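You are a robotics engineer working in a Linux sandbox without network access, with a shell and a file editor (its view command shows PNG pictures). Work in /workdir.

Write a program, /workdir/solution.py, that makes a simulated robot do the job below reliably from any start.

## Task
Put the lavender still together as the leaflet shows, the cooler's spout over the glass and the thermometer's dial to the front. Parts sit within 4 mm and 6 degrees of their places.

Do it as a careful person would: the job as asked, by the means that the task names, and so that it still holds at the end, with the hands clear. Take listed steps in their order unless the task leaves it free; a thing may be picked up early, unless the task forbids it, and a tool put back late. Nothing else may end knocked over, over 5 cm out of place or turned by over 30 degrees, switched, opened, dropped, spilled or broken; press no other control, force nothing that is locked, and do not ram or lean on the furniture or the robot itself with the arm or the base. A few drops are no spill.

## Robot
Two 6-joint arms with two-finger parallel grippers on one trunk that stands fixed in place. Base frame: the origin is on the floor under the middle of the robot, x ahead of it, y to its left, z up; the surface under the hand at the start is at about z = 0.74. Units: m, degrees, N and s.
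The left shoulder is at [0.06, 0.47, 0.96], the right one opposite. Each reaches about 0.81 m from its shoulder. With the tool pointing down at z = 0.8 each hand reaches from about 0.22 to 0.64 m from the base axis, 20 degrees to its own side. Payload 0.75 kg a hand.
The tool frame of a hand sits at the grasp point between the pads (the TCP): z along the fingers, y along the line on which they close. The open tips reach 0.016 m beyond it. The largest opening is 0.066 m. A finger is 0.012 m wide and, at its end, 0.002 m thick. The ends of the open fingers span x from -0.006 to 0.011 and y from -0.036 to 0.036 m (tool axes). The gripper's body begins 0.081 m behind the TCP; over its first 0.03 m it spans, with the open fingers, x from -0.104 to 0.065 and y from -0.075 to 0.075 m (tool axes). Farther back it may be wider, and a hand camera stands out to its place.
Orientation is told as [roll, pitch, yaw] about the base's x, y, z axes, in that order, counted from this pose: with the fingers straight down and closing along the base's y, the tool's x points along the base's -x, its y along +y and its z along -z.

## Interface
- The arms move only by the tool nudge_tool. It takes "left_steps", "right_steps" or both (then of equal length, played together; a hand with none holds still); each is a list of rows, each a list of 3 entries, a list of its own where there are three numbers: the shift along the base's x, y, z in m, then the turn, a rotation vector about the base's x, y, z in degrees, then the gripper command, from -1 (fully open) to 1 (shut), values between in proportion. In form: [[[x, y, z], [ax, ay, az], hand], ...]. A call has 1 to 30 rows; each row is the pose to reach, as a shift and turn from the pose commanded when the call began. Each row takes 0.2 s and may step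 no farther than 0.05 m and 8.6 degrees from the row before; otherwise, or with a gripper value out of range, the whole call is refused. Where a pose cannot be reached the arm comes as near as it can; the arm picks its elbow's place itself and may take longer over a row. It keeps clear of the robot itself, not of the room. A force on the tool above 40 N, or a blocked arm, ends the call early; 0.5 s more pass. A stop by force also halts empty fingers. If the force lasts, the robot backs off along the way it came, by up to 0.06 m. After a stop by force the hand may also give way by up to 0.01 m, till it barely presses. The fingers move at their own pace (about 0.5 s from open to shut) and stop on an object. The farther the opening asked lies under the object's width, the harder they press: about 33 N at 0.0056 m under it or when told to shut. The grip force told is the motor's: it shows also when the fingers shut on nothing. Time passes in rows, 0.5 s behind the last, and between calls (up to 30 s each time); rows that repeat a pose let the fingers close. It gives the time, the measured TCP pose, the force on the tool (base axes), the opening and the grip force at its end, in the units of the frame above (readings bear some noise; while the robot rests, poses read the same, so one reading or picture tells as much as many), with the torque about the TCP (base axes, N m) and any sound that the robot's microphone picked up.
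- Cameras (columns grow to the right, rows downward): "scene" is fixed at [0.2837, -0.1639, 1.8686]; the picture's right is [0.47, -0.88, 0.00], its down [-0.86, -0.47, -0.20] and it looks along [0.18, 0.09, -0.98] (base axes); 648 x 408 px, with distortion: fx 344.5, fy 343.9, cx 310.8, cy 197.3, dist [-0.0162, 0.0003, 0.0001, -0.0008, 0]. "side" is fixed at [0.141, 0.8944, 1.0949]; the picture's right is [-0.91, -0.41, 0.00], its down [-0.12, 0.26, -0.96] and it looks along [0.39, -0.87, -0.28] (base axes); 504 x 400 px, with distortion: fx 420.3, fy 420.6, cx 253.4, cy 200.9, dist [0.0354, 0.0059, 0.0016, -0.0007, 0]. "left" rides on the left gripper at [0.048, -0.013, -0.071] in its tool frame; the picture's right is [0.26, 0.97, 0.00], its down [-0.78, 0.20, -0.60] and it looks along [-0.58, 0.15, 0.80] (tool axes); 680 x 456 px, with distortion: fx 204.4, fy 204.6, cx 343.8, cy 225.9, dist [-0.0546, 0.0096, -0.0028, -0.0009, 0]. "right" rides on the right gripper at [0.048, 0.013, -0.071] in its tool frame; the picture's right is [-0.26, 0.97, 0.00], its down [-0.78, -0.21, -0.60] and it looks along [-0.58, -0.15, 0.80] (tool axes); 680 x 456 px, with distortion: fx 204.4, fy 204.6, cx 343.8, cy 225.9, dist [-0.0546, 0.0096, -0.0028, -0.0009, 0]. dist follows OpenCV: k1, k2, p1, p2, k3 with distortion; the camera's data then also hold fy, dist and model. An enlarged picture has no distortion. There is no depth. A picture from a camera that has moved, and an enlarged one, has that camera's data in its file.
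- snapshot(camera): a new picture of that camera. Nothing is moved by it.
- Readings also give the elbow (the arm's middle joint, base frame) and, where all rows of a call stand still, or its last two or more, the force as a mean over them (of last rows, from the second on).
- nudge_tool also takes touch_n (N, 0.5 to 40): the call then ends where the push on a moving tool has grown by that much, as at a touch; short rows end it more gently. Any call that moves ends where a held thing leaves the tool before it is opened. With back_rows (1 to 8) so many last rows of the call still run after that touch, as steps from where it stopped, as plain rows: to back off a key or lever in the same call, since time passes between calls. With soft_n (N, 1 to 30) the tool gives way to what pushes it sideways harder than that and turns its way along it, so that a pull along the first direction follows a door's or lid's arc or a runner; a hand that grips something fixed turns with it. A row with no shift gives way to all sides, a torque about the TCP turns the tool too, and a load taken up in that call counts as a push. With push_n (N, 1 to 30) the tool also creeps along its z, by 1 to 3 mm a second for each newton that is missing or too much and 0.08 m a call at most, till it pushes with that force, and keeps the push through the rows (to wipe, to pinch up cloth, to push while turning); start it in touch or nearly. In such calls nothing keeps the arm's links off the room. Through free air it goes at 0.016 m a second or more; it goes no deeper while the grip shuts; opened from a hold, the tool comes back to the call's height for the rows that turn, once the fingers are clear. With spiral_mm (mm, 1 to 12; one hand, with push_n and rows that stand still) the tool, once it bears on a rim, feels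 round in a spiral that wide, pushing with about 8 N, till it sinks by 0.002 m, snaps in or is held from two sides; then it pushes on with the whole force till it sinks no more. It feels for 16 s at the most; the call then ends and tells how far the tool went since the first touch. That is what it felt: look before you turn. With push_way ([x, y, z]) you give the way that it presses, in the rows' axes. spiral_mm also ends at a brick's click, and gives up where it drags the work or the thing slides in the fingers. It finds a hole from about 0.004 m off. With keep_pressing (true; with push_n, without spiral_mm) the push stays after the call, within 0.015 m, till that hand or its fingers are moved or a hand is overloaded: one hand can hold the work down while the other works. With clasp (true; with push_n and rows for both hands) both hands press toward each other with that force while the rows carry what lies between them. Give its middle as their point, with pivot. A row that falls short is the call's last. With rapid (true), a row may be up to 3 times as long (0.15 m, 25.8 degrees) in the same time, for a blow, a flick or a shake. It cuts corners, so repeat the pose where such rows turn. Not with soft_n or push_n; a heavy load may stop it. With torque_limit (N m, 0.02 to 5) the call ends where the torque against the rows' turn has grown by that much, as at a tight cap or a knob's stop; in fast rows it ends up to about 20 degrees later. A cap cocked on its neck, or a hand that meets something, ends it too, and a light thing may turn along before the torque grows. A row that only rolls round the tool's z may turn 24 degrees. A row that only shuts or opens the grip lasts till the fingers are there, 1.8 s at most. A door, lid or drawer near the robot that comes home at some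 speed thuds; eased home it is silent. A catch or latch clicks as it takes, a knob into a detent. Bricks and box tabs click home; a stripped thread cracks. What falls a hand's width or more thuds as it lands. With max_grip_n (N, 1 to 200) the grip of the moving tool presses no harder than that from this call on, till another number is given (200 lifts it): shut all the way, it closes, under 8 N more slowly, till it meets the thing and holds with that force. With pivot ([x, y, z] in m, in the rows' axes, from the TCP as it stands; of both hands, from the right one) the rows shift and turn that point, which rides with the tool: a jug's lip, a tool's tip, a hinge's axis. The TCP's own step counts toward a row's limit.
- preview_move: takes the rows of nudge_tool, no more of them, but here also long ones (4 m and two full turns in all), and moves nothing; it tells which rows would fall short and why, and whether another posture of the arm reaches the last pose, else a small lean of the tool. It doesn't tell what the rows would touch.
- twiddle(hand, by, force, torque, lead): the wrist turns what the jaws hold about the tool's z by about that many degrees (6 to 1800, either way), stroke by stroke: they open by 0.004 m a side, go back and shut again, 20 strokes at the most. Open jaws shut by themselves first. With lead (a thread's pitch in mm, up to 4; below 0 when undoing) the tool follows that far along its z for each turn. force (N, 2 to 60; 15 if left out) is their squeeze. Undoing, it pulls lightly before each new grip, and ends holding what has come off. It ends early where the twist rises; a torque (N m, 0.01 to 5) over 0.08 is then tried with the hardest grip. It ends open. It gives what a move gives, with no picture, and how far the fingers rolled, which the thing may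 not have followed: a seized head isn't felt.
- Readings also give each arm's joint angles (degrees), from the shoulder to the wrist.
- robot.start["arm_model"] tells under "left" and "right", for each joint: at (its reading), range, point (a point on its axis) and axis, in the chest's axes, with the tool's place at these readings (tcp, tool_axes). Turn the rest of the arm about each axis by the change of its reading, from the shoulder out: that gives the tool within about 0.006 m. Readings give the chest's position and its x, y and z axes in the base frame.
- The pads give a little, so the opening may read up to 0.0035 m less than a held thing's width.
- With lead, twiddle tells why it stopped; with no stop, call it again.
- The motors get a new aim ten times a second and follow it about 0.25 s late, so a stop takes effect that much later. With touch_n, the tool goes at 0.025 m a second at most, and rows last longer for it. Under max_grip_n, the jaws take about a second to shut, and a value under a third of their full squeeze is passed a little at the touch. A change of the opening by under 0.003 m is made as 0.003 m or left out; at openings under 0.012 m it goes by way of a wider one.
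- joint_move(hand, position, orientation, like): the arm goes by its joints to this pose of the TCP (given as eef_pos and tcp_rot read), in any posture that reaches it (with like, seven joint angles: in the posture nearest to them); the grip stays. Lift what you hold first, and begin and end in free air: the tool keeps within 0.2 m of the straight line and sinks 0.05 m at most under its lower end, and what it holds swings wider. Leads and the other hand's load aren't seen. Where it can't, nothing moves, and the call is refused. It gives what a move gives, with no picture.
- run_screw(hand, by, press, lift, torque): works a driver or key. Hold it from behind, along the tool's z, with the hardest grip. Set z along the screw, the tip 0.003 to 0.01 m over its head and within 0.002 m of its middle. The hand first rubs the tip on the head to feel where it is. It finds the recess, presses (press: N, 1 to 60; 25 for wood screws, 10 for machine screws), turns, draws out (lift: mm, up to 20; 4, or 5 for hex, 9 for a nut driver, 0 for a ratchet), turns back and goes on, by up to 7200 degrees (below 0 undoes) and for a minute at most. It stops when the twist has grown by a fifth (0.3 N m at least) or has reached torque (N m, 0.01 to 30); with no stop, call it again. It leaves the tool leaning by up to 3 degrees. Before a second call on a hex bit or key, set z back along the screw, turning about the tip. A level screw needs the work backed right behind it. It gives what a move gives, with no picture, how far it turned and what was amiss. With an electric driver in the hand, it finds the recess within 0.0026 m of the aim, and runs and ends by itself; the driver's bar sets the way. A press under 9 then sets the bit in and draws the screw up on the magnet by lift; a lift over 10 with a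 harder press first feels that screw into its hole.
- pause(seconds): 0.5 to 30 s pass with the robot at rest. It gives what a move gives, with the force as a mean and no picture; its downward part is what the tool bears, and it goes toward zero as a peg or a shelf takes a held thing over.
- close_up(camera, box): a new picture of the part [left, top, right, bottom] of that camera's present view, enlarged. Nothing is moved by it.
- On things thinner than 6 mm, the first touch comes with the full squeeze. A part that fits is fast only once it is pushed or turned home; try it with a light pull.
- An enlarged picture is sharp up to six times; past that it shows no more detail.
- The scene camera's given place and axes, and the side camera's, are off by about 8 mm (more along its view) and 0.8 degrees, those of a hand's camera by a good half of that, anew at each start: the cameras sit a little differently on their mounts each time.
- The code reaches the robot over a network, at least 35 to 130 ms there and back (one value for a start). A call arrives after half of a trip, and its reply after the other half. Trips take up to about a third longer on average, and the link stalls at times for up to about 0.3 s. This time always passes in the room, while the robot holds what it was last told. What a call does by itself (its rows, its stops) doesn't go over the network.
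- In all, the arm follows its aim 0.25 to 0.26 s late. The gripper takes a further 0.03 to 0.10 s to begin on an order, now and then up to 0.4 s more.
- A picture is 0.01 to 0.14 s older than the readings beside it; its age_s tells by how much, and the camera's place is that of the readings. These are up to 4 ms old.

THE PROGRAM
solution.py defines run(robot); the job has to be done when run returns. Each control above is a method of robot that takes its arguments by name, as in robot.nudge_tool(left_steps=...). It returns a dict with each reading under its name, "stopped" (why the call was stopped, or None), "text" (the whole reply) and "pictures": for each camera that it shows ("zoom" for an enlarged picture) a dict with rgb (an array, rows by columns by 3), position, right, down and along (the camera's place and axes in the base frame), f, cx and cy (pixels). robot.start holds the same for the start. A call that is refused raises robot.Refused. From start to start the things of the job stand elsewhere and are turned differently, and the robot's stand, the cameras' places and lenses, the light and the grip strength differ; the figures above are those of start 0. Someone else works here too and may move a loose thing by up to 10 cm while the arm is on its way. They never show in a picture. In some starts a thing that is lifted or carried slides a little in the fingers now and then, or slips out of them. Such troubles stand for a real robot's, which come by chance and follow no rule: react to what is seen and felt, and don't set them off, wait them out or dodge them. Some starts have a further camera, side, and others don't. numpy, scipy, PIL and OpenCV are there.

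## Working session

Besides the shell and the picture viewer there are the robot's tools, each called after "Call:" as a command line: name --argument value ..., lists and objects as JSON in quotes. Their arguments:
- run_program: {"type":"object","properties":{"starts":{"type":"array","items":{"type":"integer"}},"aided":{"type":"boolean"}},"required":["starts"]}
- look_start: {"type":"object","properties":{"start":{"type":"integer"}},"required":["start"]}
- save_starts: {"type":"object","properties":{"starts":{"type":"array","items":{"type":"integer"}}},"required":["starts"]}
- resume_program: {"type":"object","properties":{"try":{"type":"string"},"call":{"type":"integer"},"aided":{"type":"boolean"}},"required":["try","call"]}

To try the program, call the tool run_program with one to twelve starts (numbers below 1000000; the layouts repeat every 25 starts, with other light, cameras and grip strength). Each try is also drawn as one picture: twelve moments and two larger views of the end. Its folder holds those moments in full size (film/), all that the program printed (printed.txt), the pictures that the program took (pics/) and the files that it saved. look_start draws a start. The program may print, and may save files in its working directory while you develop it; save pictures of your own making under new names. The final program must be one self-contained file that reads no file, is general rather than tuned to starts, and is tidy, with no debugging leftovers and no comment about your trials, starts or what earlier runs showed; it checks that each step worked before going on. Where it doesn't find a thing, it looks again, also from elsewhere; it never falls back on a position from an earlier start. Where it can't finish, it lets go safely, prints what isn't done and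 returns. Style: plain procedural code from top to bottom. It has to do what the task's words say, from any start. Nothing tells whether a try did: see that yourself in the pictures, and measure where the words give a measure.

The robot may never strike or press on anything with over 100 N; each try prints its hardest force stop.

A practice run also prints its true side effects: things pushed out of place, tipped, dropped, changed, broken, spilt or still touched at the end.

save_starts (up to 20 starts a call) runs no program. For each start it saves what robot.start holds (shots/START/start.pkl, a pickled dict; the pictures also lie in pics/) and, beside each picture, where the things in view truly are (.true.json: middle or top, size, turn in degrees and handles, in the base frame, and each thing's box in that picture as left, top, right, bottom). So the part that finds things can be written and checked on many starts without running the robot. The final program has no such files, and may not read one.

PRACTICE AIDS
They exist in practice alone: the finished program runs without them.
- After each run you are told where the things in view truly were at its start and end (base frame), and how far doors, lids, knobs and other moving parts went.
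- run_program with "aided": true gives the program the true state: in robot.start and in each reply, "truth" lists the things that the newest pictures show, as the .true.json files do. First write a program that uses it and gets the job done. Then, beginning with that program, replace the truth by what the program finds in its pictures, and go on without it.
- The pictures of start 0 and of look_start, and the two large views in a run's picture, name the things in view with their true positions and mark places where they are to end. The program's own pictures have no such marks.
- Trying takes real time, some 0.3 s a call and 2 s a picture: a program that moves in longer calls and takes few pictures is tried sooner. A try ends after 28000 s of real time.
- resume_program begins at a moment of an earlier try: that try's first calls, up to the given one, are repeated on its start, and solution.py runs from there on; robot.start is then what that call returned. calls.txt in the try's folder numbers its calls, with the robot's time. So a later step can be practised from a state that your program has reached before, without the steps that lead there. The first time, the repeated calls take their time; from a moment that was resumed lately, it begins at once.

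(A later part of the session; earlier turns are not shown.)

```bash
cd /workdir; cat src/00_head.py src/10_shapes.py
```

```text
from collections import namedtuple
from itertools import product

import cv2
import numpy as np
from scipy.spatial import ConvexHull, cKDTree
from scipy.spatial.transform import Rotation

MM = 0.001
DEG = np.pi / 180
TABLE = 0.74


# ---------------------------------------------------------------- geometry

def turn(vector):
    return Rotation.from_rotvec(vector).as_matrix()


def turn_of(matrix):
    return Rotation.from_matrix(matrix).as_rotvec()


def about(axis, angle):
    """Rotation matrices about the axis "x", "y" or "z"."""
    k = "xyz".index(axis)
    i, j = (k + 1) % 3, (k + 2) % 3
    axes = np.zeros(np.shape(angle) + (3, 3))
    axes[..., k, k] = 1
    axes[..., i, i] = axes[..., j, j] = np.cos(angle)
    axes[..., j, i], axes[..., i, j] = np.sin(angle), -np.sin(angle)
    return axes


def frame(position=(0, 0, 0), axes=np.eye(3)):
    pose = np.zeros(np.broadcast_shapes(np.shape(position)[:-1], np.shape(axes)[:-2]) + (4, 4))
    pose[..., :3, :3], pose[..., :3, 3], pose[..., 3, 3] = axes, position, 1
    return pose


def inverse(pose):
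    axes = np.swapaxes(pose[..., :3, :3], -1, -2)
    return frame(-(axes @ pose[..., :3, 3:])[..., 0], axes)


def apply(pose, points):
    origin = pose[..., None, :3, 3] if pose.ndim > 2 else pose[:3, 3]
    return np.asarray(points) @ np.swapaxes(pose[..., :3, :3], -1, -2) + origin


def unit(vectors):
    return vectors / np.maximum(np.linalg.norm(vectors, axis=-1, keepdims=True), 1e-12)


def wrap(angle, period=2 * np.pi):
    return (angle + period / 2) % period - period / 2


def yaw_of(pose):
    return np.arctan2(pose[..., 1, 0] - pose[..., 0, 1], pose[..., 0, 0] + pose[..., 1, 1])


def moved(pose, change):
    """The pose after a shift and turn in its own axes."""
    return pose @ frame(change[:3], turn(change[3:]))


def twist_about(pose):
    """Takes a shift and turn in a frame's own axes to a shift and turn about the base origin."""
    twist = np.zeros((6, 6))
    twist[:3, :3] = twist[3:, 3:] = pose[:3, :3]
    twist[:3, 3:] = np.cross(pose[:3, 3], pose[:3, :3].T).T
    return twist

# ---------------------------------------------------------------- the parts (mm, each standing on z = 0)

PAINTS = ["copper", "brass", "wood", "oak", "black", "steel", "lavender", "glass", "blue", "white", "marble", "other"]


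def hoop(inner, outer, low, high):
    return [(inner, low), (outer, low), (outer, high), (inner, high), (inner, low)]


def bead(radius, z, thick):
    return [(radius + thick * np.cos(a), z + thick * np.sin(a)) for a in np.arange(9) * np.pi / 4]


def slab(paint, x0, x1, y0, y1, height, bevel):
    rings = [[(x0 + d, y0 + d, z), (x1 - d, y0 + d, z), (x1 - d, y1 - d, z), (x0 + d, y1 - d, z)]
             for d, z in ((bevel, 0), (0, bevel), (0, height - bevel), (bevel, height))]
    return "skin", paint, rings + [[np.mean(rings[-1], 0)] * 4]


SHAPES = {
    "board": [slab("wood", -82, 82, -154.5, 154.5, 15.6, 1.2)]
    + [("round", "brass", [(r - 4.3, 19.6), (r, 21.7), (r - 2.3, 21.8), (r - 4.3, 19.6)], (x, y, 0))
       for r, x, y in [(52, 18, 85), (30, 18, 85), (33, 18, -85), (27, -44, -85)]],
    "rest": [slab("wood", -25.6, 25.6, -194.5, 59.5, 11.7, 0.8),
             ("round", "wood", [(0, 12), (16, 12), (16, 100), (0, 100)]),
             ("round", "wood", [(0, 12), (16, 12), (16, 26), (0, 26)], (0, -170, 0)),
             ("round", "wood", [(0, 12), (11, 12), (11, 40), (0, 40)], (0, 46, 0))],
    "burner": [("round", "brass", [(0, 0), (23, 0), (24.7, 1.7), (24.8, 22), (24, 24), (8.9, 30), (8.9, 36), (0, 36)]),
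               ("round", "white", [(0, 36), (3.9, 36), (3.9, 41), (2.9, 42), (0, 42)])],
    "glass": [("round", "glass", [(0, 0), (21.8, 0), (22, 49.5), (0, 49.5)]), ("round", "blue", bead(21.2, 50.7, 1.2))],
    "stove": [("round", "black", hoop(43.4, 47, 0, 9.8)), ("round", "black", hoop(43.4, 47, 40, 57.8))]
    + [("box", "black", [(43.7, -4.8, 9), (46.5, 4.8, 40.2)], angle) for angle in range(30, 360, 60)],
    "pedestal": [("round", "oak", [(0, 0), (26.5, 0), (28, 1.6), (28, 15.8), (21, 24), (21, 41.8), (28, 50), (28, 72.8),
                                   (26, 75), (0, 75)])],
    "pot": [("round", "copper", [(0, 0), (37.5, 0), (41, 2.6), (41, 5.2), (47.4, 7.3), (52.7, 16), (56, 29), (53, 46.3),
                                 (49.6, 52.5), (41.9, 62.8), (27.8, 70), (28, 86.8), (27.9, 87.7), (27.2, 88),
                                 (26.6, 87.4), (25.7, 68), (0, 68)])]
    + [("tube", "brass", [(-14, s * 52, 46), (-12.2, s * 66, 54), (-7.4, s * 69, 55.8), (7.4, s * 69, 55.8),
                          (12.2, s * 66, 54), (14, s * 52, 46)], 2.4) for s in (-1, 1)],
    "bucket": [("round", "copper", [(0, 0), (36, 0), (36.3, 3.5), (39.8, 5.5), (43.8, 82), (44.9, 83.7), (43.4, 85),
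                                    (42.6, 83.2), (38, 10), (0, 10)]),
               ("round", "brass", bead(41.3, 30, 0.9)),
               ("tube", "brass", [(-39.8, 0, 17.8), (-57.7, 0, 16.3), (-61.6, 0, 13), (-62, 0, 4)], 3.4)],
    "column": [("round", "copper", [(20, 0), (22.6, 0), (23.8, 2.1), (24.4, 6.8), (27.8, 7.6), (27.8, 47), (28.8, 49),
                                    (27.4, 50), (26.7, 49.6), (25.7, 10), (20, 10), (20, 0)]),
               ("round", "brass", bead(28, 20.2, 0.8))],
    "coil": [("round", "copper", hoop(20.2, 26.9, 0, 5.3)),
             ("tube", "copper", [(23.5 * np.sin(a), -23.5 * np.cos(a), 8.2 + 1.649 * a)
                                 for a in np.arange(81) * np.pi / 8] + [(11, -15.1, 65), (0, 0, 78)], 3.6),
             ("round", "copper", [(0, 80), (3.5, 80), (8.4, 88)]),
             ("round", "brass", [(0, 88), (11.2, 88), (11.2, 105.1), (9.5, 105.1), (8.2, 103), (8, 92), (0, 92)])],
    "sieve": [("round", "steel", [(0, 0), (23.5, 0), (23.5, 28), (0, 28)]),
              ("round", "lavender", [(0, 28), (22, 28), (20, 30), (0, 31)]),
              ("round", "brass", [(0, 30), (3, 30), (3, 47.5), (5.9, 47.6), (5.9, 60.5), (4.9, 61.6), (0, 61.8)])],
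    "dome": [("round", "copper", [(0, 0), (22.6, 0), (23.8, 2.1), (24.4, 6.6), (27.8, 7.6), (28.6, 12.6), (38, 22),
                                  (41.8, 34), (37.3, 48.2), (25.3, 58.8), (10.8, 69), (11, 85.7), (9.6, 85.7), (9, 72),
                                  (0, 72)]),
             ("round", "brass", bead(11, 85.1, 0.8))],
    "pipe": [("round", "copper", [(0, 103), (8.9, 103), (8.9, 133.8), (0, 133.8)]),
             ("round", "brass", [(0, 100.3), (10.8, 100.3), (10.8, 103), (0, 103)]),
             ("round", "brass", [(0, 26.5), (10.8, 26.5), (10.8, 29.2), (0, 29.2)], (0, -170, 0)),
             ("tube", "copper", [(0, 0, 118.4), (0, -66, 137.2), (0, -78, 137.3), (0, -88.5, 134.2), (0, -151.7, 107.3),
                                 (0, -163, 96.4), (0, -169.7, 80.8), (0, -170, 29)], 5.9)],
    "dial": [("disc", "brass", [(0, -6), (15.1, -6), (15.9, -5.1), (15.9, 5.1), (15.1, 6), (0, 6)], (0, 0, 60.8)),
             ("disc", "white", [(0, -6.4), (14, -6.4), (14, -6), (0, -6)], (0, 0, 60.8)),
             ("round", "brass", [(0, 40.3), (5.9, 40.3), (5.9, 45.8), (0, 45.8)]),
             ("round", "steel", [(0, 20), (2, 20), (2, 40.3), (0, 40.3)])],
}

# A finger's cross sections from the hand to the tip: z, x from, x to, y from, y to (tool axes, hand shut).
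FINGER = [(-75, -16.4, 20.8, 6.8, 25.1), (-58.7, -16.2, 20.9, 6.9, 25.2), (-54.4, -23.5, 27.6, 6.5, 24.9),
          (-48.3, -22.8, 29.2, 5.8, 24.3), (-44.4, -21.6, 27.7, 5.6, 24.9), (-38.9, -19.3, 21.2, 4.9, 24.3),
          (15.9, 0.4, 10.0, -0.4, 1.2)]


def finger_shape(side):
    rings = [[(x0, y0, z), (x1, y0, z), (x1, y1, z), (x0, y1, z)] for z, x0, x1, y0, y1 in FINGER]
    rings = np.array(rings + [[np.mean(rings[-1], 0)] * 4])
    return [("skin", "black", rings if side > 0 else rings[:, ::-1] * (1, -1, 1))]
```

```bash
cd /workdir; cat src/20_mesh.py src/30_match.py src/40_arm.py
```

```text
def rings_of(piece):
    """The cross sections (in mm) whose skin is this piece of a shape."""
    kind, points = piece[0], np.array(piece[2], float)
    if kind == "box":
        (x0, y0, z0), (x1, y1, z1) = points
        corners = np.array([(x0, y0), (x1, y0), (x1, y1), (x0, y1)])
        middle = np.tile(corners.mean(0), (4, 1))
        rings = np.array([np.c_[xy, np.full(4, z)] for xy, z in
                          ((middle, z0), (corners, z0), (corners, z1), (middle, z1))])
        return rings @ about("z", piece[3] * DEG).T if len(piece) > 3 else rings
    if kind == "skin":
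        return points
    if kind == "tube":
        steps = unit(np.diff(points, axis=0))
        ways = unit(np.r_[steps[:1], steps[1:] + steps[:-1], steps[-1:]])
        angles = np.arange(12)[:, None] * np.pi / 6
        side, rings = np.array([0.6, 0.64, 0.48]), []
        for point, way in zip(points, ways):
            side = unit(side - way * (side @ way))
            rings.append(point + piece[3] * (np.cos(angles) * side + np.sin(angles) * np.cross(way, side)))
        return np.array([np.tile(points[0], (12, 1))] + rings + [np.tile(points[-1], (12, 1))])
    count = 32 if points[:, 0].max() > 13 else 20
    angles = np.arange(count) * 2 * np.pi / count
    rings = np.stack([points[:, :1] * np.cos(angles), points[:, :1] * np.sin(angles),
                      np.repeat(points[:, 1:], count, 1)], -1)
    if kind == "disc":
        rings = rings @ about("y", np.pi / 2).T
    return rings + (piece[3] if len(piece) > 3 else 0)


def build_mesh(pieces):
    points, faces, paints, edges = [], [], [], []
    point_count = face_count = 0
    for piece in pieces:
        rings = rings_of(piece) * MM
        k, n = rings.shape[:2]
        v = point_count + np.arange(k * n).reshape(k, n)
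        w = np.roll(v, -1, 1)
        f = face_count + np.arange((k - 1) * n).reshape(k - 1, n)
        points.append(rings.reshape(-1, 3))
        faces.append(np.stack([v[:-1], w[:-1], w[1:], v[1:]], -1).reshape(-1, 4))
        paints.append(np.full(f.size, PAINTS.index(piece[1])))
        edges.append(np.stack([v[:-1], v[1:], np.roll(f, 1, 1), f], -1).reshape(-1, 4))
        edges.append(np.stack([v[1:-1], w[1:-1], f[:-1], f[1:]], -1).reshape(-1, 4))
        if np.allclose(rings[0], rings[-1]):
            edges.append(np.stack([v[0], w[0], f[-1], f[0]], -1))
        point_count += v.size
        face_count += f.size
    points, faces = np.concatenate(points), np.concatenate(faces)
    quads = points[faces]
    normals = np.cross(quads[:, 2] - quads[:, 0], quads[:, 3] - quads[:, 1])
    centres, edges = quads.mean(1), np.concatenate(edges)
    convex = ((centres[edges[:, 3]] - points[edges[:, :2]].mean(1)) * normals[edges[:, 2]]).sum(1) < 0
    return {"points": points, "faces": faces, "paints": np.concatenate(paints), "edges": edges[convex],
            "normals": unit(normals), "centres": centres, "areas": np.linalg.norm(normals, axis=1) / 2}


def surface_points(mesh, spacing=0.004):
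    """Points spread evenly over a mesh."""
    random = np.random.default_rng(0)
    count = int(8 * mesh["areas"].sum() / spacing ** 2)
    quads = mesh["points"][random.choice(mesh["faces"], count, p=mesh["areas"] / mesh["areas"].sum())]
    u, v = random.random((2, count, 1))
    points = (quads[:, 0] * (1 - u) + quads[:, 1] * u) * (1 - v) + (quads[:, 3] * (1 - u) + quads[:, 2] * u) * v
    points = np.r_[mesh["points"], points]
    return points[np.unique(np.floor(points / spacing), axis=0, return_index=True)[1]]


# ---------------------------------------------------------------- pictures

def camera_pose(picture):
    axes = np.array([picture["right"], picture["down"], picture["along"]], float).T
    return frame(picture["position"], turn(turn_of(axes)))


def project(picture, points):
    """Pixels of points given in the camera's axes."""
    depth = np.maximum(points[..., 2], 0.004)
    x, y = points[..., 0] / depth, points[..., 1] / depth
    if picture.get("dist") is not None:
        k1, k2, p1, p2, k3 = picture["dist"]
        r2 = np.minimum(x * x + y * y, 9)
        scale = 1 + r2 * (k1 + r2 * (k2 + r2 * k3))
        x, y = (x * scale + 2 * p1 * x * y + p2 * (r2 + 2 * x * x),
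                y * scale + 2 * p2 * x * y + p1 * (r2 + 2 * y * y))
    return np.stack([x * picture["f"] + picture["cx"], y * picture.get("fy", picture["f"]) + picture["cy"]], -1)


def inside(picture, pixels, margin=0):
    height, width = picture["rgb"].shape[:2]
    return ((pixels > margin) & (pixels < np.array([width, height]) - 1 - margin)).all(-1)


def cast(bodies, rays):
    """Depth, paint and body of the first face that each ray (z = 1) meets; bodies are in camera axes."""
    depth, paint, owner = np.full(len(rays), np.inf), np.full(len(rays), -1), np.full(len(rays), -1)
    for number, (mesh, points, normals, front) in enumerate(bodies):
        quads = points[mesh["faces"][front]]
        ahead = quads[..., 2] > 0.002
        flat = quads[..., :2] / np.maximum(quads[..., 2:], 1e-6)
        low, high = flat.min(1), flat.max(1)
        low[~ahead.any(1)] = np.inf
        near = np.flatnonzero(((rays[:, :2] >= low.min(0, initial=np.inf))
                               & (rays[:, :2] <= high.max(0, initial=-np.inf))).all(1))
        x, y = rays[near, :1], rays[near, 1:2]
        ray, face = np.nonzero((x >= low[:, 0]) & (x <= high[:, 0]) & (y >= low[:, 1]) & (y <= high[:, 1]))
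        ray = near[ray]
        sides = np.cross(quads, np.roll(quads, -1, 1))
        hit = (np.einsum("ijk,ik->ij", sides[face], rays[ray]) <= 1e-14).all(1)
        ray, face = ray[hit], face[hit]
        normal = normals[front][face]
        reach = (normal * quads[face, 0]).sum(1) / np.minimum((normal * rays[ray]).sum(1), -1e-9)
        order = np.argsort(-reach)
        order = order[(reach[order] < depth[ray[order]]) & (reach[order] > 0.002)]
        depth[ray[order]], owner[ray[order]] = reach[order], number
        paint[ray[order]] = mesh["paints"][front][face[order]]
    return depth, paint, owner


def seen_from(camera, mesh, pose):
    local = inverse(camera) @ pose
    normals = mesh["normals"] @ local[:3, :3].T
    front = (normals * apply(local, mesh["centres"])).sum(1) < -1e-9
    return mesh, apply(local, mesh["points"]), normals, front


def outline(picture, camera, scene, wanted, spacing, margin=4):
    """Points along the visible outlines of the wanted things; scene maps names to (mesh, pose)."""
    names = list(scene)
    bodies = [seen_from(camera, *scene[name]) for name in names]
    found = []
    for name in wanted:
        mesh, points, _, front = bodies[names.index(name)]
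        edges = mesh["edges"][front[mesh["edges"][:, 2]] != front[mesh["edges"][:, 3]]]
        a, b = points[edges[:, 0]], points[edges[:, 1]]
        length = np.linalg.norm(project(picture, a) - project(picture, b), axis=1)
        length = np.cumsum(np.minimum(length, 2500) * (np.maximum(a[:, 2], b[:, 2]) > 0.01))
        if not len(length):
            continue
        marks = np.arange(spacing / 2, length[-1], spacing)
        index = np.searchsorted(length, marks)
        part = ((length[index] - marks) / np.diff(length, prepend=0)[index])[:, None]
        edges, a, b = edges[index], a[index], b[index]
        point = a + part * (b - a)
        face = np.where(front[edges[:, 2]], edges[:, 2], edges[:, 3])
        outward = unit(np.cross(b - a, point))
        outward *= np.sign((outward * (point - points[mesh["faces"][face]].mean(1))).sum(1))[:, None]
        keep = (point[:, 2] > 0.012) & inside(picture, project(picture, point), margin)
        found.append([array[keep] for array in (point, unit(b - a), outward, mesh["paints"][face],
                                                np.full(len(point), names.index(name)))])
    if not found:
        return None
    point, along, outward, paint, body = (np.concatenate(column) for column in zip(*found))
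    pixel = project(picture, point)
    tangent = unit(project(picture, point + 1e-5 * along) - pixel)
    normal = np.c_[tangent[:, 1], -tangent[:, 0]]
    scale = ((project(picture, point + 1e-5 * outward) - pixel) * normal).sum(1) / 1e-5
    normal, scale = normal * np.sign(scale)[:, None], np.maximum(np.abs(scale), 1.0)
    beside = point + outward * (0.5 / scale)[:, None]
    depth, behind, _ = cast(bodies, beside / beside[:, 2:])
    keep = depth > point[:, 2] - 0.001 - 2 / scale
    lines = {"point": apply(camera, point), "push": (outward * scale[:, None]) @ camera[:3, :3].T, "pixel": pixel,
             "normal": normal, "scale": scale, "paint": paint, "behind": behind, "name": np.array(names)[body]}
    return {key: value[keep] for key, value in lines.items()} if keep.any() else None


# ---------------------------------------------------------------- matching outlines to a picture

# Clusters of each paint's colours: share, then mean and spread of log(R/G), log(G/B) and log(G).
COLOURS = {
    "copper": [(0.32, 0.53, 0.75, 4.54, 0.06, 0.17, 0.26), (0.3, 0.6, 1.08, 4.27, 0.07, 0.21, 0.24),
               (0.13, 0.89, 1.21, 3.8, 0.16, 0.25, 0.3), (0.17, 0.38, 0.35, 4.93, 0.1, 0.14, 0.3),
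               (0.08, 1.17, 0.75, 3.19, 0.2, 0.25, 0.3)],
    "brass": [(0.38, 0.23, 1.13, 4.74, 0.05, 0.25, 0.28), (0.34, 0.26, 1.54, 4.51, 0.05, 0.21, 0.25),
              (0.24, 0.17, 0.6, 5.1, 0.06, 0.2, 0.28), (0.04, 0.48, 1.28, 3.81, 0.11, 0.27, 0.35)],
    "wood": [(0.52, 0.41, 0.69, 4.27, 0.04, 0.14, 0.25), (0.38, 0.44, 0.96, 4.0, 0.04, 0.16, 0.28),
             (0.1, 0.33, 0.37, 4.49, 0.06, 0.12, 0.26)],
    "oak": [(0.58, 0.25, 0.5, 4.9, 0.04, 0.1, 0.25), (0.42, 0.3, 0.82, 4.47, 0.04, 0.19, 0.27)],
    "black": [(0.69, 0.08, 0.15, 3.04, 0.13, 0.18, 0.38), (0.31, 0.02, 0.01, 3.7, 0.08, 0.09, 0.5)],
    "steel": [(1, 0, 0, 4.9, 0.035, 0.04, 0.3)],
    "lavender": [(0.58, 0.18, -0.52, 4.23, 0.06, 0.15, 0.3), (0.42, 0.28, -0.76, 3.74, 0.08, 0.12, 0.3)],
    "glass": [(0.75, -0.15, -0.04, 4.82, 0.07, 0.05, 0.3), (0.25, -0.32, -0.1, 4.81, 0.08, 0.05, 0.3)],
    "blue": [(1, -0.4, -0.4, 4.6, 0.2, 0.2, 0.4)],
    "white": [(1, 0.01, 0.01, 5.3, 0.04, 0.04, 0.25)],
    "marble": [(1, 0, 0, 5.2, 0.035, 0.04, 0.32)],
    "other": [(0.8, 0, 0.1, 4.6, 0.5, 0.5, 0.8), (0.2, -0.86, 0.29, 4.54, 0.32, 0.09, 0.3)],
}


def colour_features(rgb):
    logs = np.log(rgb + 10.0)
    return np.stack([logs[..., 0] - logs[..., 1], logs[..., 1] - logs[..., 2], logs[..., 1]], -1)


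def colour_table(cast_of_light):
    """How likely each of 64^3 colours is for each paint; the last row is for an unknown background."""
    levels = np.arange(2, 256, 4, dtype=np.float32)
    rgb = np.stack(np.meshgrid(levels, levels, levels, indexing="ij"), -1).reshape(-1, 3)
    clipped = np.clip((rgb.min(1, keepdims=True) - 225) / 25, 0, 1)
    features = colour_features(rgb) - np.r_[cast_of_light, 0] * (1 - clipped)
    table = np.full((len(PAINTS) + 1, len(rgb)), 1e-4, np.float32)
    for row, paint in zip(table, PAINTS):
        for share, *numbers in COLOURS[paint]:
            mean, spread = np.reshape(numbers, (2, 3))
            row += share / spread.prod() * (1 + (((features - mean) / spread) ** 2).sum(1) / 12) ** -7.5
    table[-1] = sum(share * table[PAINTS.index(paint)] for paint, share in
                    (("marble", 0.5), ("other", 0.4), ("black", 0.1)))
    return table


def colour_cast(picture):
    """The tint of the grey and white surfaces in a picture."""
    rgb = cv2.blur(picture["rgb"], (5, 5))[::3, ::3].reshape(-1, 3)
    features = colour_features(rgb[(rgb.max(1) < 245) & (rgb.min(1) > 90)])[:, :2]
    tint = np.zeros(2)
    for width in (0.25, 0.15, 0.08, 0.05):
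        near = features[np.linalg.norm(features - tint, axis=1) < width]
        tint = np.median(near, 0) if len(near) > 50 else tint
    return tint


def colour_index(rgb):
    rgb = np.clip(rgb, 0, 255).astype(np.int32) >> 2
    return rgb[..., 0] << 12 | rgb[..., 1] << 6 | rgb[..., 2]


def prepare(picture, table):
    smooth = cv2.GaussianBlur(picture["rgb"].astype(np.float32), (0, 0), 0.7)
    return dict(picture, smooth=smooth, table=table, maps={})


def paint_map(picture, paint, blur):
    """For each pixel, the chance that it shows this paint rather than another or the background."""
    if (paint, blur) not in picture["maps"]:
        colours = picture["table"][:, colour_index(picture["smooth"])]
        rivals = colours[-1] + 0.25 * (colours[:PAINTS.index("white")].sum(0) - colours[paint]).clip(0)
        picture["maps"][paint, blur] = cv2.GaussianBlur(colours[paint] / (colours[paint] + rivals), (0, 0), blur)
    return picture["maps"][paint, blur]


def contrast(picture, lines, places, blur):
    """How much more of its paint an outline has inside than outside at each trial (places: points x trials x 2)."""
    places, scores = places.astype(np.float32), 0
    for paint in np.unique(lines["paint"]):
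        rows = lines["paint"] == paint
        step = ((1 + blur) * lines["normal"][rows, None]).astype(np.float32)
        within, beyond = (cv2.remap(paint_map(picture, paint, blur), places[rows] + side * step, None,
                                    cv2.INTER_LINEAR, borderMode=cv2.BORDER_REPLICATE) for side in (-1, 1))
        scores += (within - beyond).sum(0)
    return scores / len(places)


def telling_points(lines, count):
    """An even sample of the outline points that have another paint behind them."""
    pick = np.flatnonzero(lines["paint"] != lines["behind"])
    return pick[np.unique(np.linspace(0, len(pick) - 1, count).astype(int))] if len(pick) else pick


def edge_choices(picture, lines, reach):
    """The three likeliest edges across each outline point: their offsets in pixels and their weights."""
    steps = np.arange(-reach - 3, reach + 4, dtype=float)
    tangent = lines["normal"][:, None, ::-1] * (1, -1)
    places = lines["pixel"][:, None] + steps[:, None] * lines["normal"][:, None]
    colours = sum(cv2.remap(picture["smooth"], (places + shift * tangent).astype(np.float32), None,
                            cv2.INTER_LINEAR, borderMode=cv2.BORDER_REPLICATE) for shift in (-1.5, 0, 1.5)) / 3
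    change = colours[:, 2:] - colours[:, :-2]
    grey = change.mean(-1, keepdims=True)
    strength = np.sqrt(grey[..., 0] ** 2 + 2.5 * ((change - grey) ** 2).sum(-1))
    index = colour_index(colours)
    table = picture["table"]
    own = table[lines["paint"][:, None], index]
    other = table[lines["behind"][:, None], index]
    stray = 0.1 * table[PAINTS.index("black")][index] * (lines["behind"] >= 0)[:, None]
    total = own + other + stray + 0.01
    own, other = 0.03 + own / total, 0.03 + (other + stray) / total
    fit = np.maximum(own[:, 1:-5], own[:, :-6]) * np.maximum(other[:, 5:-1], other[:, 6:])
    before, middle, after = strength[:, 1:-3], strength[:, 2:-2], strength[:, 3:-1]
    peak = (middle >= before) & (middle > after) & inside(picture, places[:, 3:-3], 2)
    weight = peak * fit * middle ** 2 / (middle ** 2 + 18.0 ** 2)
    offset = steps[3:-3] + 0.5 * (before - after) / np.minimum(before + after - 2 * middle, -1e-6)
    best = np.argsort(-weight * np.exp(-0.5 * (steps[3:-3] / reach) ** 2), axis=1)[:, :3]
    return np.take_along_axis(offset, best, 1).clip(-reach, reach), np.take_along_axis(weight, best, 1)


def assign(offsets, weights, expected, width):
    """For each point, the edge offset that it most likely belongs to, and how far that is to be trusted."""
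    chance = weights * np.exp(-0.5 * ((offsets - expected[:, None]) / width[:, None]) ** 2)
    total = chance.sum(1)
    return (chance * offsets).sum(1) / np.maximum(total, 1e-30), total / (total + 0.12)


def wrenches(lines):
    """How many pixels each point moves outward per unit of a shift and of a turn about the base origin."""
    return np.c_[lines["push"], np.cross(lines["point"], lines["push"])]


def flow_of(picture, lines, changes):
    """A sample of the outline points, each with its way through the picture per unit of each change."""
    pick, camera = telling_points(lines, 250), lines["camera"]
    twists = (lines["twists"] @ changes)[lines["body"][pick]]
    lines = {key: lines[key][pick] for key in ("point", "normal", "paint", "pixel")}
    shifts = twists[:, :3] + np.cross(twists[:, 3:], lines["point"][:, :, None], axis=1)
    local = apply(inverse(camera), lines["point"])[:, None] + 1e-3 * shifts.transpose(0, 2, 1) @ camera[:3, :3]
    return dict(lines, flow=(project(picture, local) - lines["pixel"][:, None]) / 1e-3)


def rough_match(views, changes):
    """Searches for the mix of these changes (each one standard deviation) that best fits the pictures' colours."""
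    views = [(picture, flow_of(picture, lines, changes)) for picture, lines in views
             if len(telling_points(lines, 250)) >= 8]
    count, random = changes.shape[1], np.random.default_rng(0)
    elite, root = np.zeros((1, count)), np.eye(count) * 1.3
    for stage, tries in enumerate((2500, 800, 600, 500, 400) if views else ()):
        trials = elite[random.integers(len(elite), size=tries)] + random.standard_normal((tries, count)) @ root
        trials[:len(elite)] = elite
        costs = 0.0025 * (trials ** 2).sum(1)
        for picture, lines in views:
            size = np.sqrt((lines["flow"] ** 2).sum((1, 2)).mean())
            blur = float(np.clip(np.round(size * 0.25 / 1.7 ** stage), 1, 6))
            costs -= contrast(picture, lines, lines["pixel"][:, None] + trials @ lines["flow"], blur) / len(views)
        elite = trials[np.argsort(costs)[:25]]
        values, axes = np.linalg.eigh(np.cov(elite.T).reshape(count, count) * 0.5 + root.T @ root * 0.03)
        root = (axes * np.sqrt(values)).T
    return elite[0]


# ---------------------------------------------------------------- the arms

HANDS = ("left", "right")
SHOULDER = {"left": np.array([0.06, 0.47, 0.96]), "right": np.array([0.06, -0.47, 0.96])}
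COUNTING = {"left": np.array([-1, 1, 1, -1, 1, -1]), "right": np.ones(6)}
UPPER_ARM, FOREARM, WRIST = np.array([0.06, 0, 0.3]), 0.3, 0.1997
POINTING_DOWN = np.diag([-1.0, 1.0, -1.0])
LOWEST = np.array([-100, -60, 24, -170, 12, -170]) * DEG
HIGHEST = np.array([100, 70, 160, 170, 120, 170]) * DEG
SAG = np.array([0, 2.0, 1.3, 2.3, 1.3, 0]) * DEG
SAG_PER_NEWTON = np.array([0, 0.4, 0.3, 1.0, 1.0, 1.0]) * DEG
STICKING = np.array([0.14, 0.09, 0.42, 0.14, 0.2, 0.11]) * DEG
STICKING_WITH_LEVER = np.array([0, 1.25, 0, 0, 0, 0]) * DEG


def other_hand(hand):
    return "right" if hand == "left" else "left"


def aimed(azimuth, tilt):
    """Axes of a tool that closes level and is raised by tilt from straight down toward azimuth."""
    return about("z", azimuth) @ about("y", -tilt) @ POINTING_DOWN


def linkage(hand, joints):
    """The tool's pose, and each joint's axis and a point on it."""
    q1, q2, q3, q4, q5, q6 = np.moveaxis(joints, -1, 0)
    swing = about("z", q1)
    forearm = swing @ about("y", q2 + q3)
    rolled = forearm @ about("z", q4)
    tool = rolled @ about("y", q5) @ about("z", q6)
    elbow = SHOULDER[hand] + swing @ about("y", q2) @ UPPER_ARM
    wrist = elbow + FOREARM * forearm[..., 2]
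    shoulder = np.broadcast_to(SHOULDER[hand], elbow.shape)
    axes = np.stack([swing[..., 2], swing[..., 1], swing[..., 1], forearm[..., 2], rolled[..., 1], tool[..., 2]], -2)
    points = np.stack([shoulder, shoulder, elbow, wrist, wrist, wrist], -2)
    return frame(wrist + WRIST * tool[..., 2], tool), axes, points


def joints_for(hand, pose):
    wrist = pose[..., :3, 3] - WRIST * pose[..., :3, 2] - SHOULDER[hand]
    span, upper = np.linalg.norm(wrist, axis=-1), np.linalg.norm(UPPER_ARM)
    q1 = np.arctan2(wrist[..., 1], wrist[..., 0])
    lean = np.arccos(wrist[..., 2] / span)
    q2 = lean - np.arccos(np.clip((upper ** 2 + span ** 2 - FOREARM ** 2) / (2 * upper * span), -1, 1))
    q2 = q2 - np.arctan2(UPPER_ARM[0], UPPER_ARM[2])
    pitch = lean + np.arccos(np.clip((FOREARM ** 2 + span ** 2 - upper ** 2) / (2 * FOREARM * span), -1, 1))
    rest = about("y", -pitch) @ about("z", -q1) @ pose[..., :3, :3]
    return np.stack([q1, q2, pitch - q2, np.arctan2(rest[..., 1, 2], rest[..., 0, 2]),
                     np.arccos(np.clip(rest[..., 2, 2], -1, 1)), np.arctan2(rest[..., 2, 1], -rest[..., 2, 0])], -1)


def give_of(hand, joints, load):
    """How far each joint sags below its command, and how far friction lets it stay from there."""
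    tool, axes, points = linkage(hand, joints)
    lever = (np.cross(tool[..., None, :3, 3] - points, (0, 0, -1)) * axes).sum(-1)
    return (SAG + load * SAG_PER_NEWTON) * lever, STICKING + STICKING_WITH_LEVER * np.abs(lever)


# Balls (x, y, z, radius in mm, tool axes) that fill the right gripper's body and one of its shut fingers.
BODY_BALLS = np.array([(x, y, -92, 16) for x in (-7, 7) for y in range(-62, 63, 31)]
                      + [(x, y, z, 24) for x in (-90, -55, -20, -2) for y in (-6, 6) for z in (-127,)]
                      + [(52, 13, -85, 17), (30, 8, -92, 11), (0, 0, -160, 35), (0, 0, -200, 38)], float)
FINGER_BALLS = np.array([(x, y, z, r) for xs, y, z, r in [
    ((2.5, 7.5), 1.5, 13, 3), ((0, 8), 3, 5, 3.5), ((-3, 9), 5, -5, 5), ((-5, 11), 8, -17, 6.5),
    ((-8, 11), 12, -30, 8.5), ((-12, 17), 15, -46, 11), ((-6, 10), 16, -65, 12)] for x in xs], float)


def hand_balls(hand, width):
    """Balls in tool axes that fill a gripper, the fingers' first."""
    finger = FINGER_BALLS * MM + (0, width / 2, 0, 0)
    return np.r_[finger, finger * (1, -1, 1, 1), BODY_BALLS * MM * (1, 1 if hand == "right" else -1, 1, 1)]


def arm_balls(hand, joints):
    """Balls in the base frame that fill the upper arm and the forearm."""
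    shoulder, elbow, wrist = (linkage(hand, joints)[2][..., k, None, :] for k in (0, 2, 3))
    parts = np.linspace(0, 1, 7)[:, None]
    centres = np.concatenate([shoulder + parts * (elbow - shoulder), elbow + parts * (wrist - elbow)], -2)
    radii = np.r_[np.full(7, 0.065), np.linspace(0.05, 0.035, 7)]
    return np.concatenate([centres, np.broadcast_to(radii[:, None], centres.shape[:-1] + (1,))], -1)
```

```bash
cd /workdir; cat src/50_belief.py
```

```text
# ---------------------------------------------------------------- what is believed about the room

MESHES = {name: build_mesh(pieces) for name, pieces in SHAPES.items()}
FINGER_MESHES = {side: build_mesh(finger_shape(side)) for side in (-1, 1)}
CLOUDS = {name: surface_points(mesh) for name, mesh in MESHES.items()}
ROUND = ("burner", "glass", "pedestal", "column", "sieve", "dome")
MOUNTS = {"left": frame((0.048, -0.013, -0.0705), turn(np.array([-31.17, -24.0, 72.44]) * DEG)),
          "right": frame((0.048, 0.013, -0.0705), turn(np.array([-25.71, -33.37, 100.8]) * DEG))}
LINKS = ("base", "joints", "flange", "tool", "camera")
BLOCKS = [f"{hand} {link}" for hand in HANDS for link in LINKS] + ["scene camera", "side camera"] + list(SHAPES)
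SLOT = {block: slice(6 * k, 6 * k + 6) for k, block in enumerate(BLOCKS)}
UNKNOWNS = 6 * len(BLOCKS)


def spread(shift, angle):
    """Six standard deviations from millimetres and degrees."""
    return np.r_[np.broadcast_to(shift, 3) * MM, np.broadcast_to(angle, 3) * DEG]


SHAKE = spread(0.5, 0.09)


def first_belief(pictures):
    """Each frame's pose in its parent's, and one covariance of all their errors."""
    belief = {"value": {}, "parent": {}, "cov": np.zeros((UNKNOWNS, UNKNOWNS)), "joints": {}, "width": {}}
    for hand in HANDS:
        parent = None
        for link, value, deviation in zip(LINKS, (
                frame(SHOULDER[hand]), np.zeros(6), frame((-0.0006, 0, -0.0018)), frame(), MOUNTS[hand]), (
                spread((4, 4, 2), (0.25, 0.3, 0.7)), np.array([0.05, 0.6, 0.6, 2.3, 2.3, 0.05]) * DEG,
                spread((0.8, 0.8, 1.1), (0.25, 0.25, 2.6)), SHAKE, spread((3, 3, 6), 0.45))):
            belief = with_frame(belief, f"{hand} {link}", value, deviation, parent)
            parent = f"{hand} {link}"
    for camera in {"scene", "side"} & set(pictures):
        belief = with_frame(belief, camera + " camera", camera_pose(pictures[camera]), spread((8, 8, 16), 0.8))
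    return belief


def with_frame(belief, block, value, deviation, parent=None):
    """The belief with all that it held about this frame replaced."""
    cov = belief["cov"].copy()
    cov[SLOT[block]] = cov[:, SLOT[block]] = 0
    cov[SLOT[block], SLOT[block]] = np.diag(deviation ** 2)
    return dict(belief, cov=cov, value={**belief["value"], block: value}, parent={**belief["parent"], block: parent})


def without(belief, *names):
    return dict(belief, value={block: value for block, value in belief["value"].items() if block not in names})


def middle_of(name, pose):
    return apply(pose, (CLOUDS[name].min(0) + CLOUDS[name].max(0)) / 2)


def things_in(belief):
    return [name for name in SHAPES if name in belief["value"]]


def traced(belief, block):
    """A frame's pose in the base frame, and its twist about the base origin per unit of each unknown."""
    if block is None:
        return np.eye(4), np.zeros((6, UNKNOWNS))
    pose, twists = traced(belief, belief["parent"][block])
    hand, _, link = block.partition(" ")
    if link == "joints":
        base = pose @ frame(-SHOULDER[hand])
        tool, axes, points = linkage(hand, belief["joints"][hand] + belief["value"][block])
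        axes = axes @ base[:3, :3].T
        twists[:, SLOT[block]] = np.c_[np.cross(apply(base, points), axes), axes].T
        return base @ tool, twists
    pose = pose @ belief["value"][block]
    twists[:, SLOT[block]] = twist_about(pose)
    return pose, twists


def pose_of(belief, block):
    return traced(belief, block)[0]


def tool_at(belief, hand, joints):
    """The tool's true poses at these joint readings."""
    base, offsets, flange, shake = (belief["value"][f"{hand} {link}"] for link in LINKS[:4])
    return base @ frame(-SHOULDER[hand]) @ linkage(hand, joints + offsets)[0] @ flange @ shake


def joints_to_reach(belief, hand, poses):
    """The joint readings at which the tool truly has these poses."""
    base, offsets, flange, shake = (belief["value"][f"{hand} {link}"] for link in LINKS[:4])
    return joints_for(hand, frame(SHOULDER[hand]) @ inverse(base) @ poses @ inverse(flange @ shake)) - offsets


def corrected(belief, change):
    return dict(belief, value={
        block: value + change[SLOT[block]] if value.ndim == 1 else moved(value, change[SLOT[block]])
        for block, value in belief["value"].items()})


def loosened(belief, block, deviation, pivot=None):
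    """The belief after a frame may have shifted and turned by this much, in the axes of the pivot's pose."""
    lever = np.eye(6) if pivot is None else twist_about(inverse(pose_of(belief, block)) @ pivot)
    noise = lever * deviation
    if block in ROUND:
        noise[5] = 0
    cov = belief["cov"].copy()
    cov[SLOT[block], SLOT[block]] += noise @ noise.T
    return dict(belief, cov=cov)


def fastened(belief, name, parent):
    """The belief that this thing from now on moves with that frame."""
    (pose, twists), (carrier, carrier_twists) = traced(belief, name), traced(belief, parent)
    mixing = np.eye(UNKNOWNS)
    mixing[SLOT[name]] = twist_about(inverse(pose)) @ (twists - carrier_twists)
    return dict(belief, cov=mixing @ belief["cov"] @ mixing.T, parent={**belief["parent"], name: parent},
                value={**belief["value"], name: inverse(carrier) @ pose})


def after_move(belief, hand, joints, width):
    """The belief with an arm's new readings; the play in its joints is forgotten as it moves."""
    way = np.abs(joints - belief["joints"].get(hand, joints)).max()
    belief = dict(belief, joints={**belief["joints"], hand: joints}, width={**belief["width"], hand: width})
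    if way < 0.05 * DEG:
        return belief
    block, kept = hand + " tool", 0.95 * np.exp(-way / (15 * DEG))
    shake, cov = belief["value"][block], belief["cov"].copy()
    cov[SLOT[block]] *= kept
    cov[:, SLOT[block]] *= kept
    cov[SLOT[block], SLOT[block]] += np.diag(SHAKE ** 2 * (1 - kept ** 2))
    shake = frame(kept * shake[:3, 3], turn(kept * turn_of(shake[:3, :3])))
    return dict(belief, cov=cov, value={**belief["value"], block: shake})


# ---------------------------------------------------------------- learning from a picture

def hidden_by_arms(belief, camera_name, origin, points):
    balls = []
    for hand in HANDS:
        if hand != camera_name:
            body = hand_balls(hand, 0)[2 * len(FINGER_BALLS):]
            balls += [arm_balls(hand, belief["joints"][hand]),
                      np.c_[apply(pose_of(belief, hand + " tool"), body[:, :3]), body[:, 3]]]
    balls = np.concatenate(balls)
    centres, rays = balls[:, :3] - origin, points - origin
    along = np.clip(unit(rays) @ centres.T, 0, np.linalg.norm(rays, axis=1)[:, None])
    return ((centres ** 2).sum(1) - 2 * along * (unit(rays) @ centres.T) + along ** 2 < balls[:, 3] ** 2).any(1)


def expected_lines(belief, picture, names, spacing=5.0):
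    """The outline points expected in a picture, each with its twist against the camera per unknown."""
    camera, camera_twists = traced(belief, picture["camera"] + " camera")
    scene, twists = {}, {}
    for name in things_in(belief):
        pose, twists[name] = traced(belief, name)
        scene[name] = MESHES[name], pose
    for hand in HANDS:
        tool, tool_twists = traced(belief, hand + " tool")
        for side, mesh in FINGER_MESHES.items():
            finger = f"{hand} finger {side}"
            scene[finger] = mesh, tool @ frame((0, side * (belief["width"][hand] / 2 - 0.0003), 0))
            twists[finger] = tool_twists
    lines = outline(picture, camera, scene, names, spacing)
    if lines is None:
        return None
    keep = ~hidden_by_arms(belief, picture["camera"], camera[:3, 3], lines["point"])
    lines = {key: value[keep] for key, value in lines.items()}
    lines["body"] = np.array([names.index(name) for name in lines["name"]], int)
    return dict(lines, camera=camera, twists=np.array([twists[name] - camera_twists for name in names])) \
        if keep.sum() > 5 else None


def root_of(cov):
    values, axes = np.linalg.eigh(cov)
    return axes[:, values > 1e-14] * np.sqrt(values[values > 1e-14])


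def slopes_of(lines, root):
    """How many pixels each outline point moves outward per standard deviation of each unknown."""
    slopes, forces = np.zeros((len(lines["body"]), root.shape[1])), wrenches(lines)
    for body, twists in enumerate(lines["twists"]):
        slopes[lines["body"] == body] = forces[lines["body"] == body] @ (twists @ root)
    return slopes


def views_of(belief, pictures, names):
    """The pictures that should show any of the named outlines, each with these."""
    views = [(picture, expected_lines(belief, picture, names)) for picture in pictures]
    return [(picture, lines) for picture, lines in views if lines is not None]


def evidence(picture, lines, root, slack):
    """For each outline point: its slopes, the edges near it, how wide to look, its share, and what it tells of."""
    slopes = slopes_of(lines, root)
    blur = np.hypot(0.8, 0.35 * MM * lines["scale"])
    width = np.hypot(blur, slack * np.clip(1.5 * np.linalg.norm(slopes, axis=1), 1, 4.5))
    offsets, weights = edge_choices(picture, lines, int(np.clip(2.2 * width.max(), 4, 12)))
    share = np.minimum(1, 50 / np.bincount(lines["body"])[lines["body"]])
    return slopes, offsets, weights, width, share, np.where(lines["paint"] != lines["behind"], lines["name"], "")


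def fitted(belief, pictures, names):
    """The belief after the named outlines are laid on the pictures' edges; also each one's size and fit."""
    views = views_of(belief, pictures, names)
    if not views:
        return belief, {}
    root = root_of(belief["cov"])
    state = np.zeros(root.shape[1])
    slopes = [slopes_of(lines, root) for _, lines in views]
    doubt = max(np.median(np.linalg.norm(rows, axis=1)) for rows in slopes)
    if doubt > 2.5:
        main = np.linalg.eigh(sum(rows.T @ rows / (rows ** 2).sum() for rows in slopes))[1]
        main = main[:, ::-1][:, :4 + 2 * len(views)]
        state = main @ rough_match(views, root @ main)
    for slack in (1, 0.5, 0.2, 0) if doubt > 2.5 else (1, 0.4, 0):
        if state.any():
            views = views_of(corrected(belief, root @ state), pictures, names)
            if not views:
                return belief, {}
        columns = zip(*(evidence(picture, lines, root, slack) for picture, lines in views))
        slopes, offsets, weights, width, share, telling = map(np.concatenate, columns)
        step = np.zeros(len(state))
        for _ in range(3):
            aims, trust = assign(offsets, weights, slopes @ step, width)
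            weighted = slopes.T * (trust * share / width ** 2)
            information = np.eye(len(state)) + weighted @ slopes
            step = np.linalg.solve(information, weighted @ aims - state)
        state = state + step
    belief = dict(corrected(belief, root @ state), cov=root @ np.linalg.solve(information, root.T))
    shown = {name: telling == name for name in names if name in telling}
    return belief, {name: (rows.sum(), np.average(trust[rows], weights=share[rows])) for name, rows in shown.items()}


# ---------------------------------------------------------------- finding things

WORK_AREA = np.array([(0.2, -0.68), (0.88, 0.68)])
BOARD_HEIGHT = 0.016
ALIKE_TURNS = {"pot": 2, "stove": 6}


def best_places(belief, picture, name, attitudes, area):
    """Poses in an area at which this thing, resting in one of these attitudes, best fits the picture's colours."""
    camera, mesh = pose_of(belief, picture["camera"] + " camera"), MESHES[name]
    cell = np.clip(0.15 * (camera[2, 3] - TABLE), 0.08, 0.16)
    steps = np.arange(-cell / 2, cell / 2, 0.006)
    shifts = np.stack(np.meshgrid(steps, steps, 0), -1).reshape(-1, 3)
    main_paint = np.bincount(mesh["paints"], mesh["areas"] * (mesh["paints"] != PAINTS.index("steel"))).argmax()
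    found = []
    for x in np.arange(area[0, 0] + cell / 2, area[1, 0], cell):
        for y in np.arange(area[0, 1] + cell / 2, area[1, 1], cell):
            local = apply(inverse(camera), shifts * 1.5 + (x, y, TABLE + 0.03))
            pixels = project(picture, local)[local[:, 2] > 0.05]
            columns, rows = pixels[inside(picture, pixels)].astype(int).T
            if paint_map(picture, main_paint, 2.0)[rows, columns].max(initial=0) < 0.3:
                continue
            for attitude in attitudes:
                pose = frame((x, y, TABLE)) @ attitude
                lines = outline(picture, camera, {name: (mesh, pose)}, [name], 3.0, -150)
                if lines is None or len(telling_points(lines, 80)) < 8:
                    continue
                lines = {key: value[telling_points(lines, 80)] for key, value in lines.items()}
                places = project(picture, apply(inverse(camera), lines["point"])[:, None] + shifts @ camera[:3, :3])
                blur = float(np.clip(np.round(0.003 * np.median(lines["scale"])), 1, 6))
                scores = contrast(picture, lines, places, blur)
                for _ in range(2):
                    best = scores.argmax()
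                    found.append((scores[best], frame(shifts[best]) @ pose))
                    scores[np.linalg.norm(shifts - shifts[best], axis=1) < 0.03] = -1
    return [(score, pose) for score, pose in sorted(found, key=lambda entry: -entry[0]) if score > 0.08]


def on_ground(belief, picture, name, pose):
    """The pose of a thing that was taken to be on the table, raised along the line of sight if it is over the board."""
    if "board" not in belief["value"] or name == "rest":
        return pose
    ray = pose_of(belief, picture["camera"] + " camera")[:3, 3] - pose[:3, 3]
    corner = CLOUDS["board"].max(0)
    raised = frame(ray / ray[2] * BOARD_HEIGHT) @ pose
    return raised if (np.abs(middle_of(name, inverse(pose_of(belief, "board")) @ raised)) < corner)[:2].all() else pose


def overlaps(belief, name, pose):
    """Whether a thing at this pose would stand in another."""
    points = apply(pose, CLOUDS[name])
    for other in things_in(belief):
        local = apply(inverse(pose_of(belief, other)), points)
        low, high = CLOUDS[other].min(0), CLOUDS[other].max(0)
        if other != name and ((local > low) & (local < high - (0, 0, 0.007))).all(1).mean() > 0.3:
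            return True
    return False


def with_sighting(belief, picture, name, pose):
    """The belief with a thing added where this camera sees it, so as wrongly placed as the camera is."""
    belief = with_frame(belief, name, pose, np.zeros(6))
    level = pose[2, 2] > 0.999 and pose[2, 3] < TABLE + 0.001
    slack = spread((5, 5, 0.1), (0.05, 0.05, 4)) if level else spread((5, 5, 2), (4, 4, 8))
    belief = loosened(belief, name, slack, frame(middle_of(name, pose)))
    camera, twists = traced(belief, picture["camera"] + " camera")
    ray, drift = pose[:3, 3] - camera[:3, 3], twists[:3] + np.cross(twists[3:].T, pose[:3, 3]).T
    mixing = np.eye(UNKNOWNS)
    mixing[SLOT[name]] += np.r_[pose[:3, :3].T @ (drift - np.outer(ray / ray[2], drift[2])),
                                np.outer(pose[2, :3], twists[5]) * (name not in ROUND)]
    return dict(belief, cov=mixing @ belief["cov"] @ mixing.T)


def turns_of(name):
    return np.arange(0, 360 / ALIKE_TURNS.get(name, 1), 6) * DEG


def best_turned(belief, picture, name):
    """The belief with a nearly round thing turned about its axis to where its small features fit best."""
    best, best_belief = -np.inf, belief
    for angle in turns_of(name):
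        trial = with_turn(belief, name, angle)
        lines = expected_lines(trial, picture, [name], 2.5)
        if lines is None:
            continue
        width = np.hypot(1, 1.2 * MM * lines["scale"])
        trust = assign(*edge_choices(picture, lines, 6), np.zeros(len(width)), width)[1]
        if (trust - 0.3).sum() > best:
            best, best_belief = (trust - 0.3).sum(), trial
    return best_belief


def with_turn(belief, name, angle):
    turned = frame(axes=about("z", angle))
    mixing = np.eye(UNKNOWNS)
    mixing[SLOT[name], SLOT[name]] = twist_about(inverse(turned))
    return dict(belief, cov=mixing @ belief["cov"] @ mixing.T,
                value={**belief["value"], name: belief["value"][name] @ turned})
```

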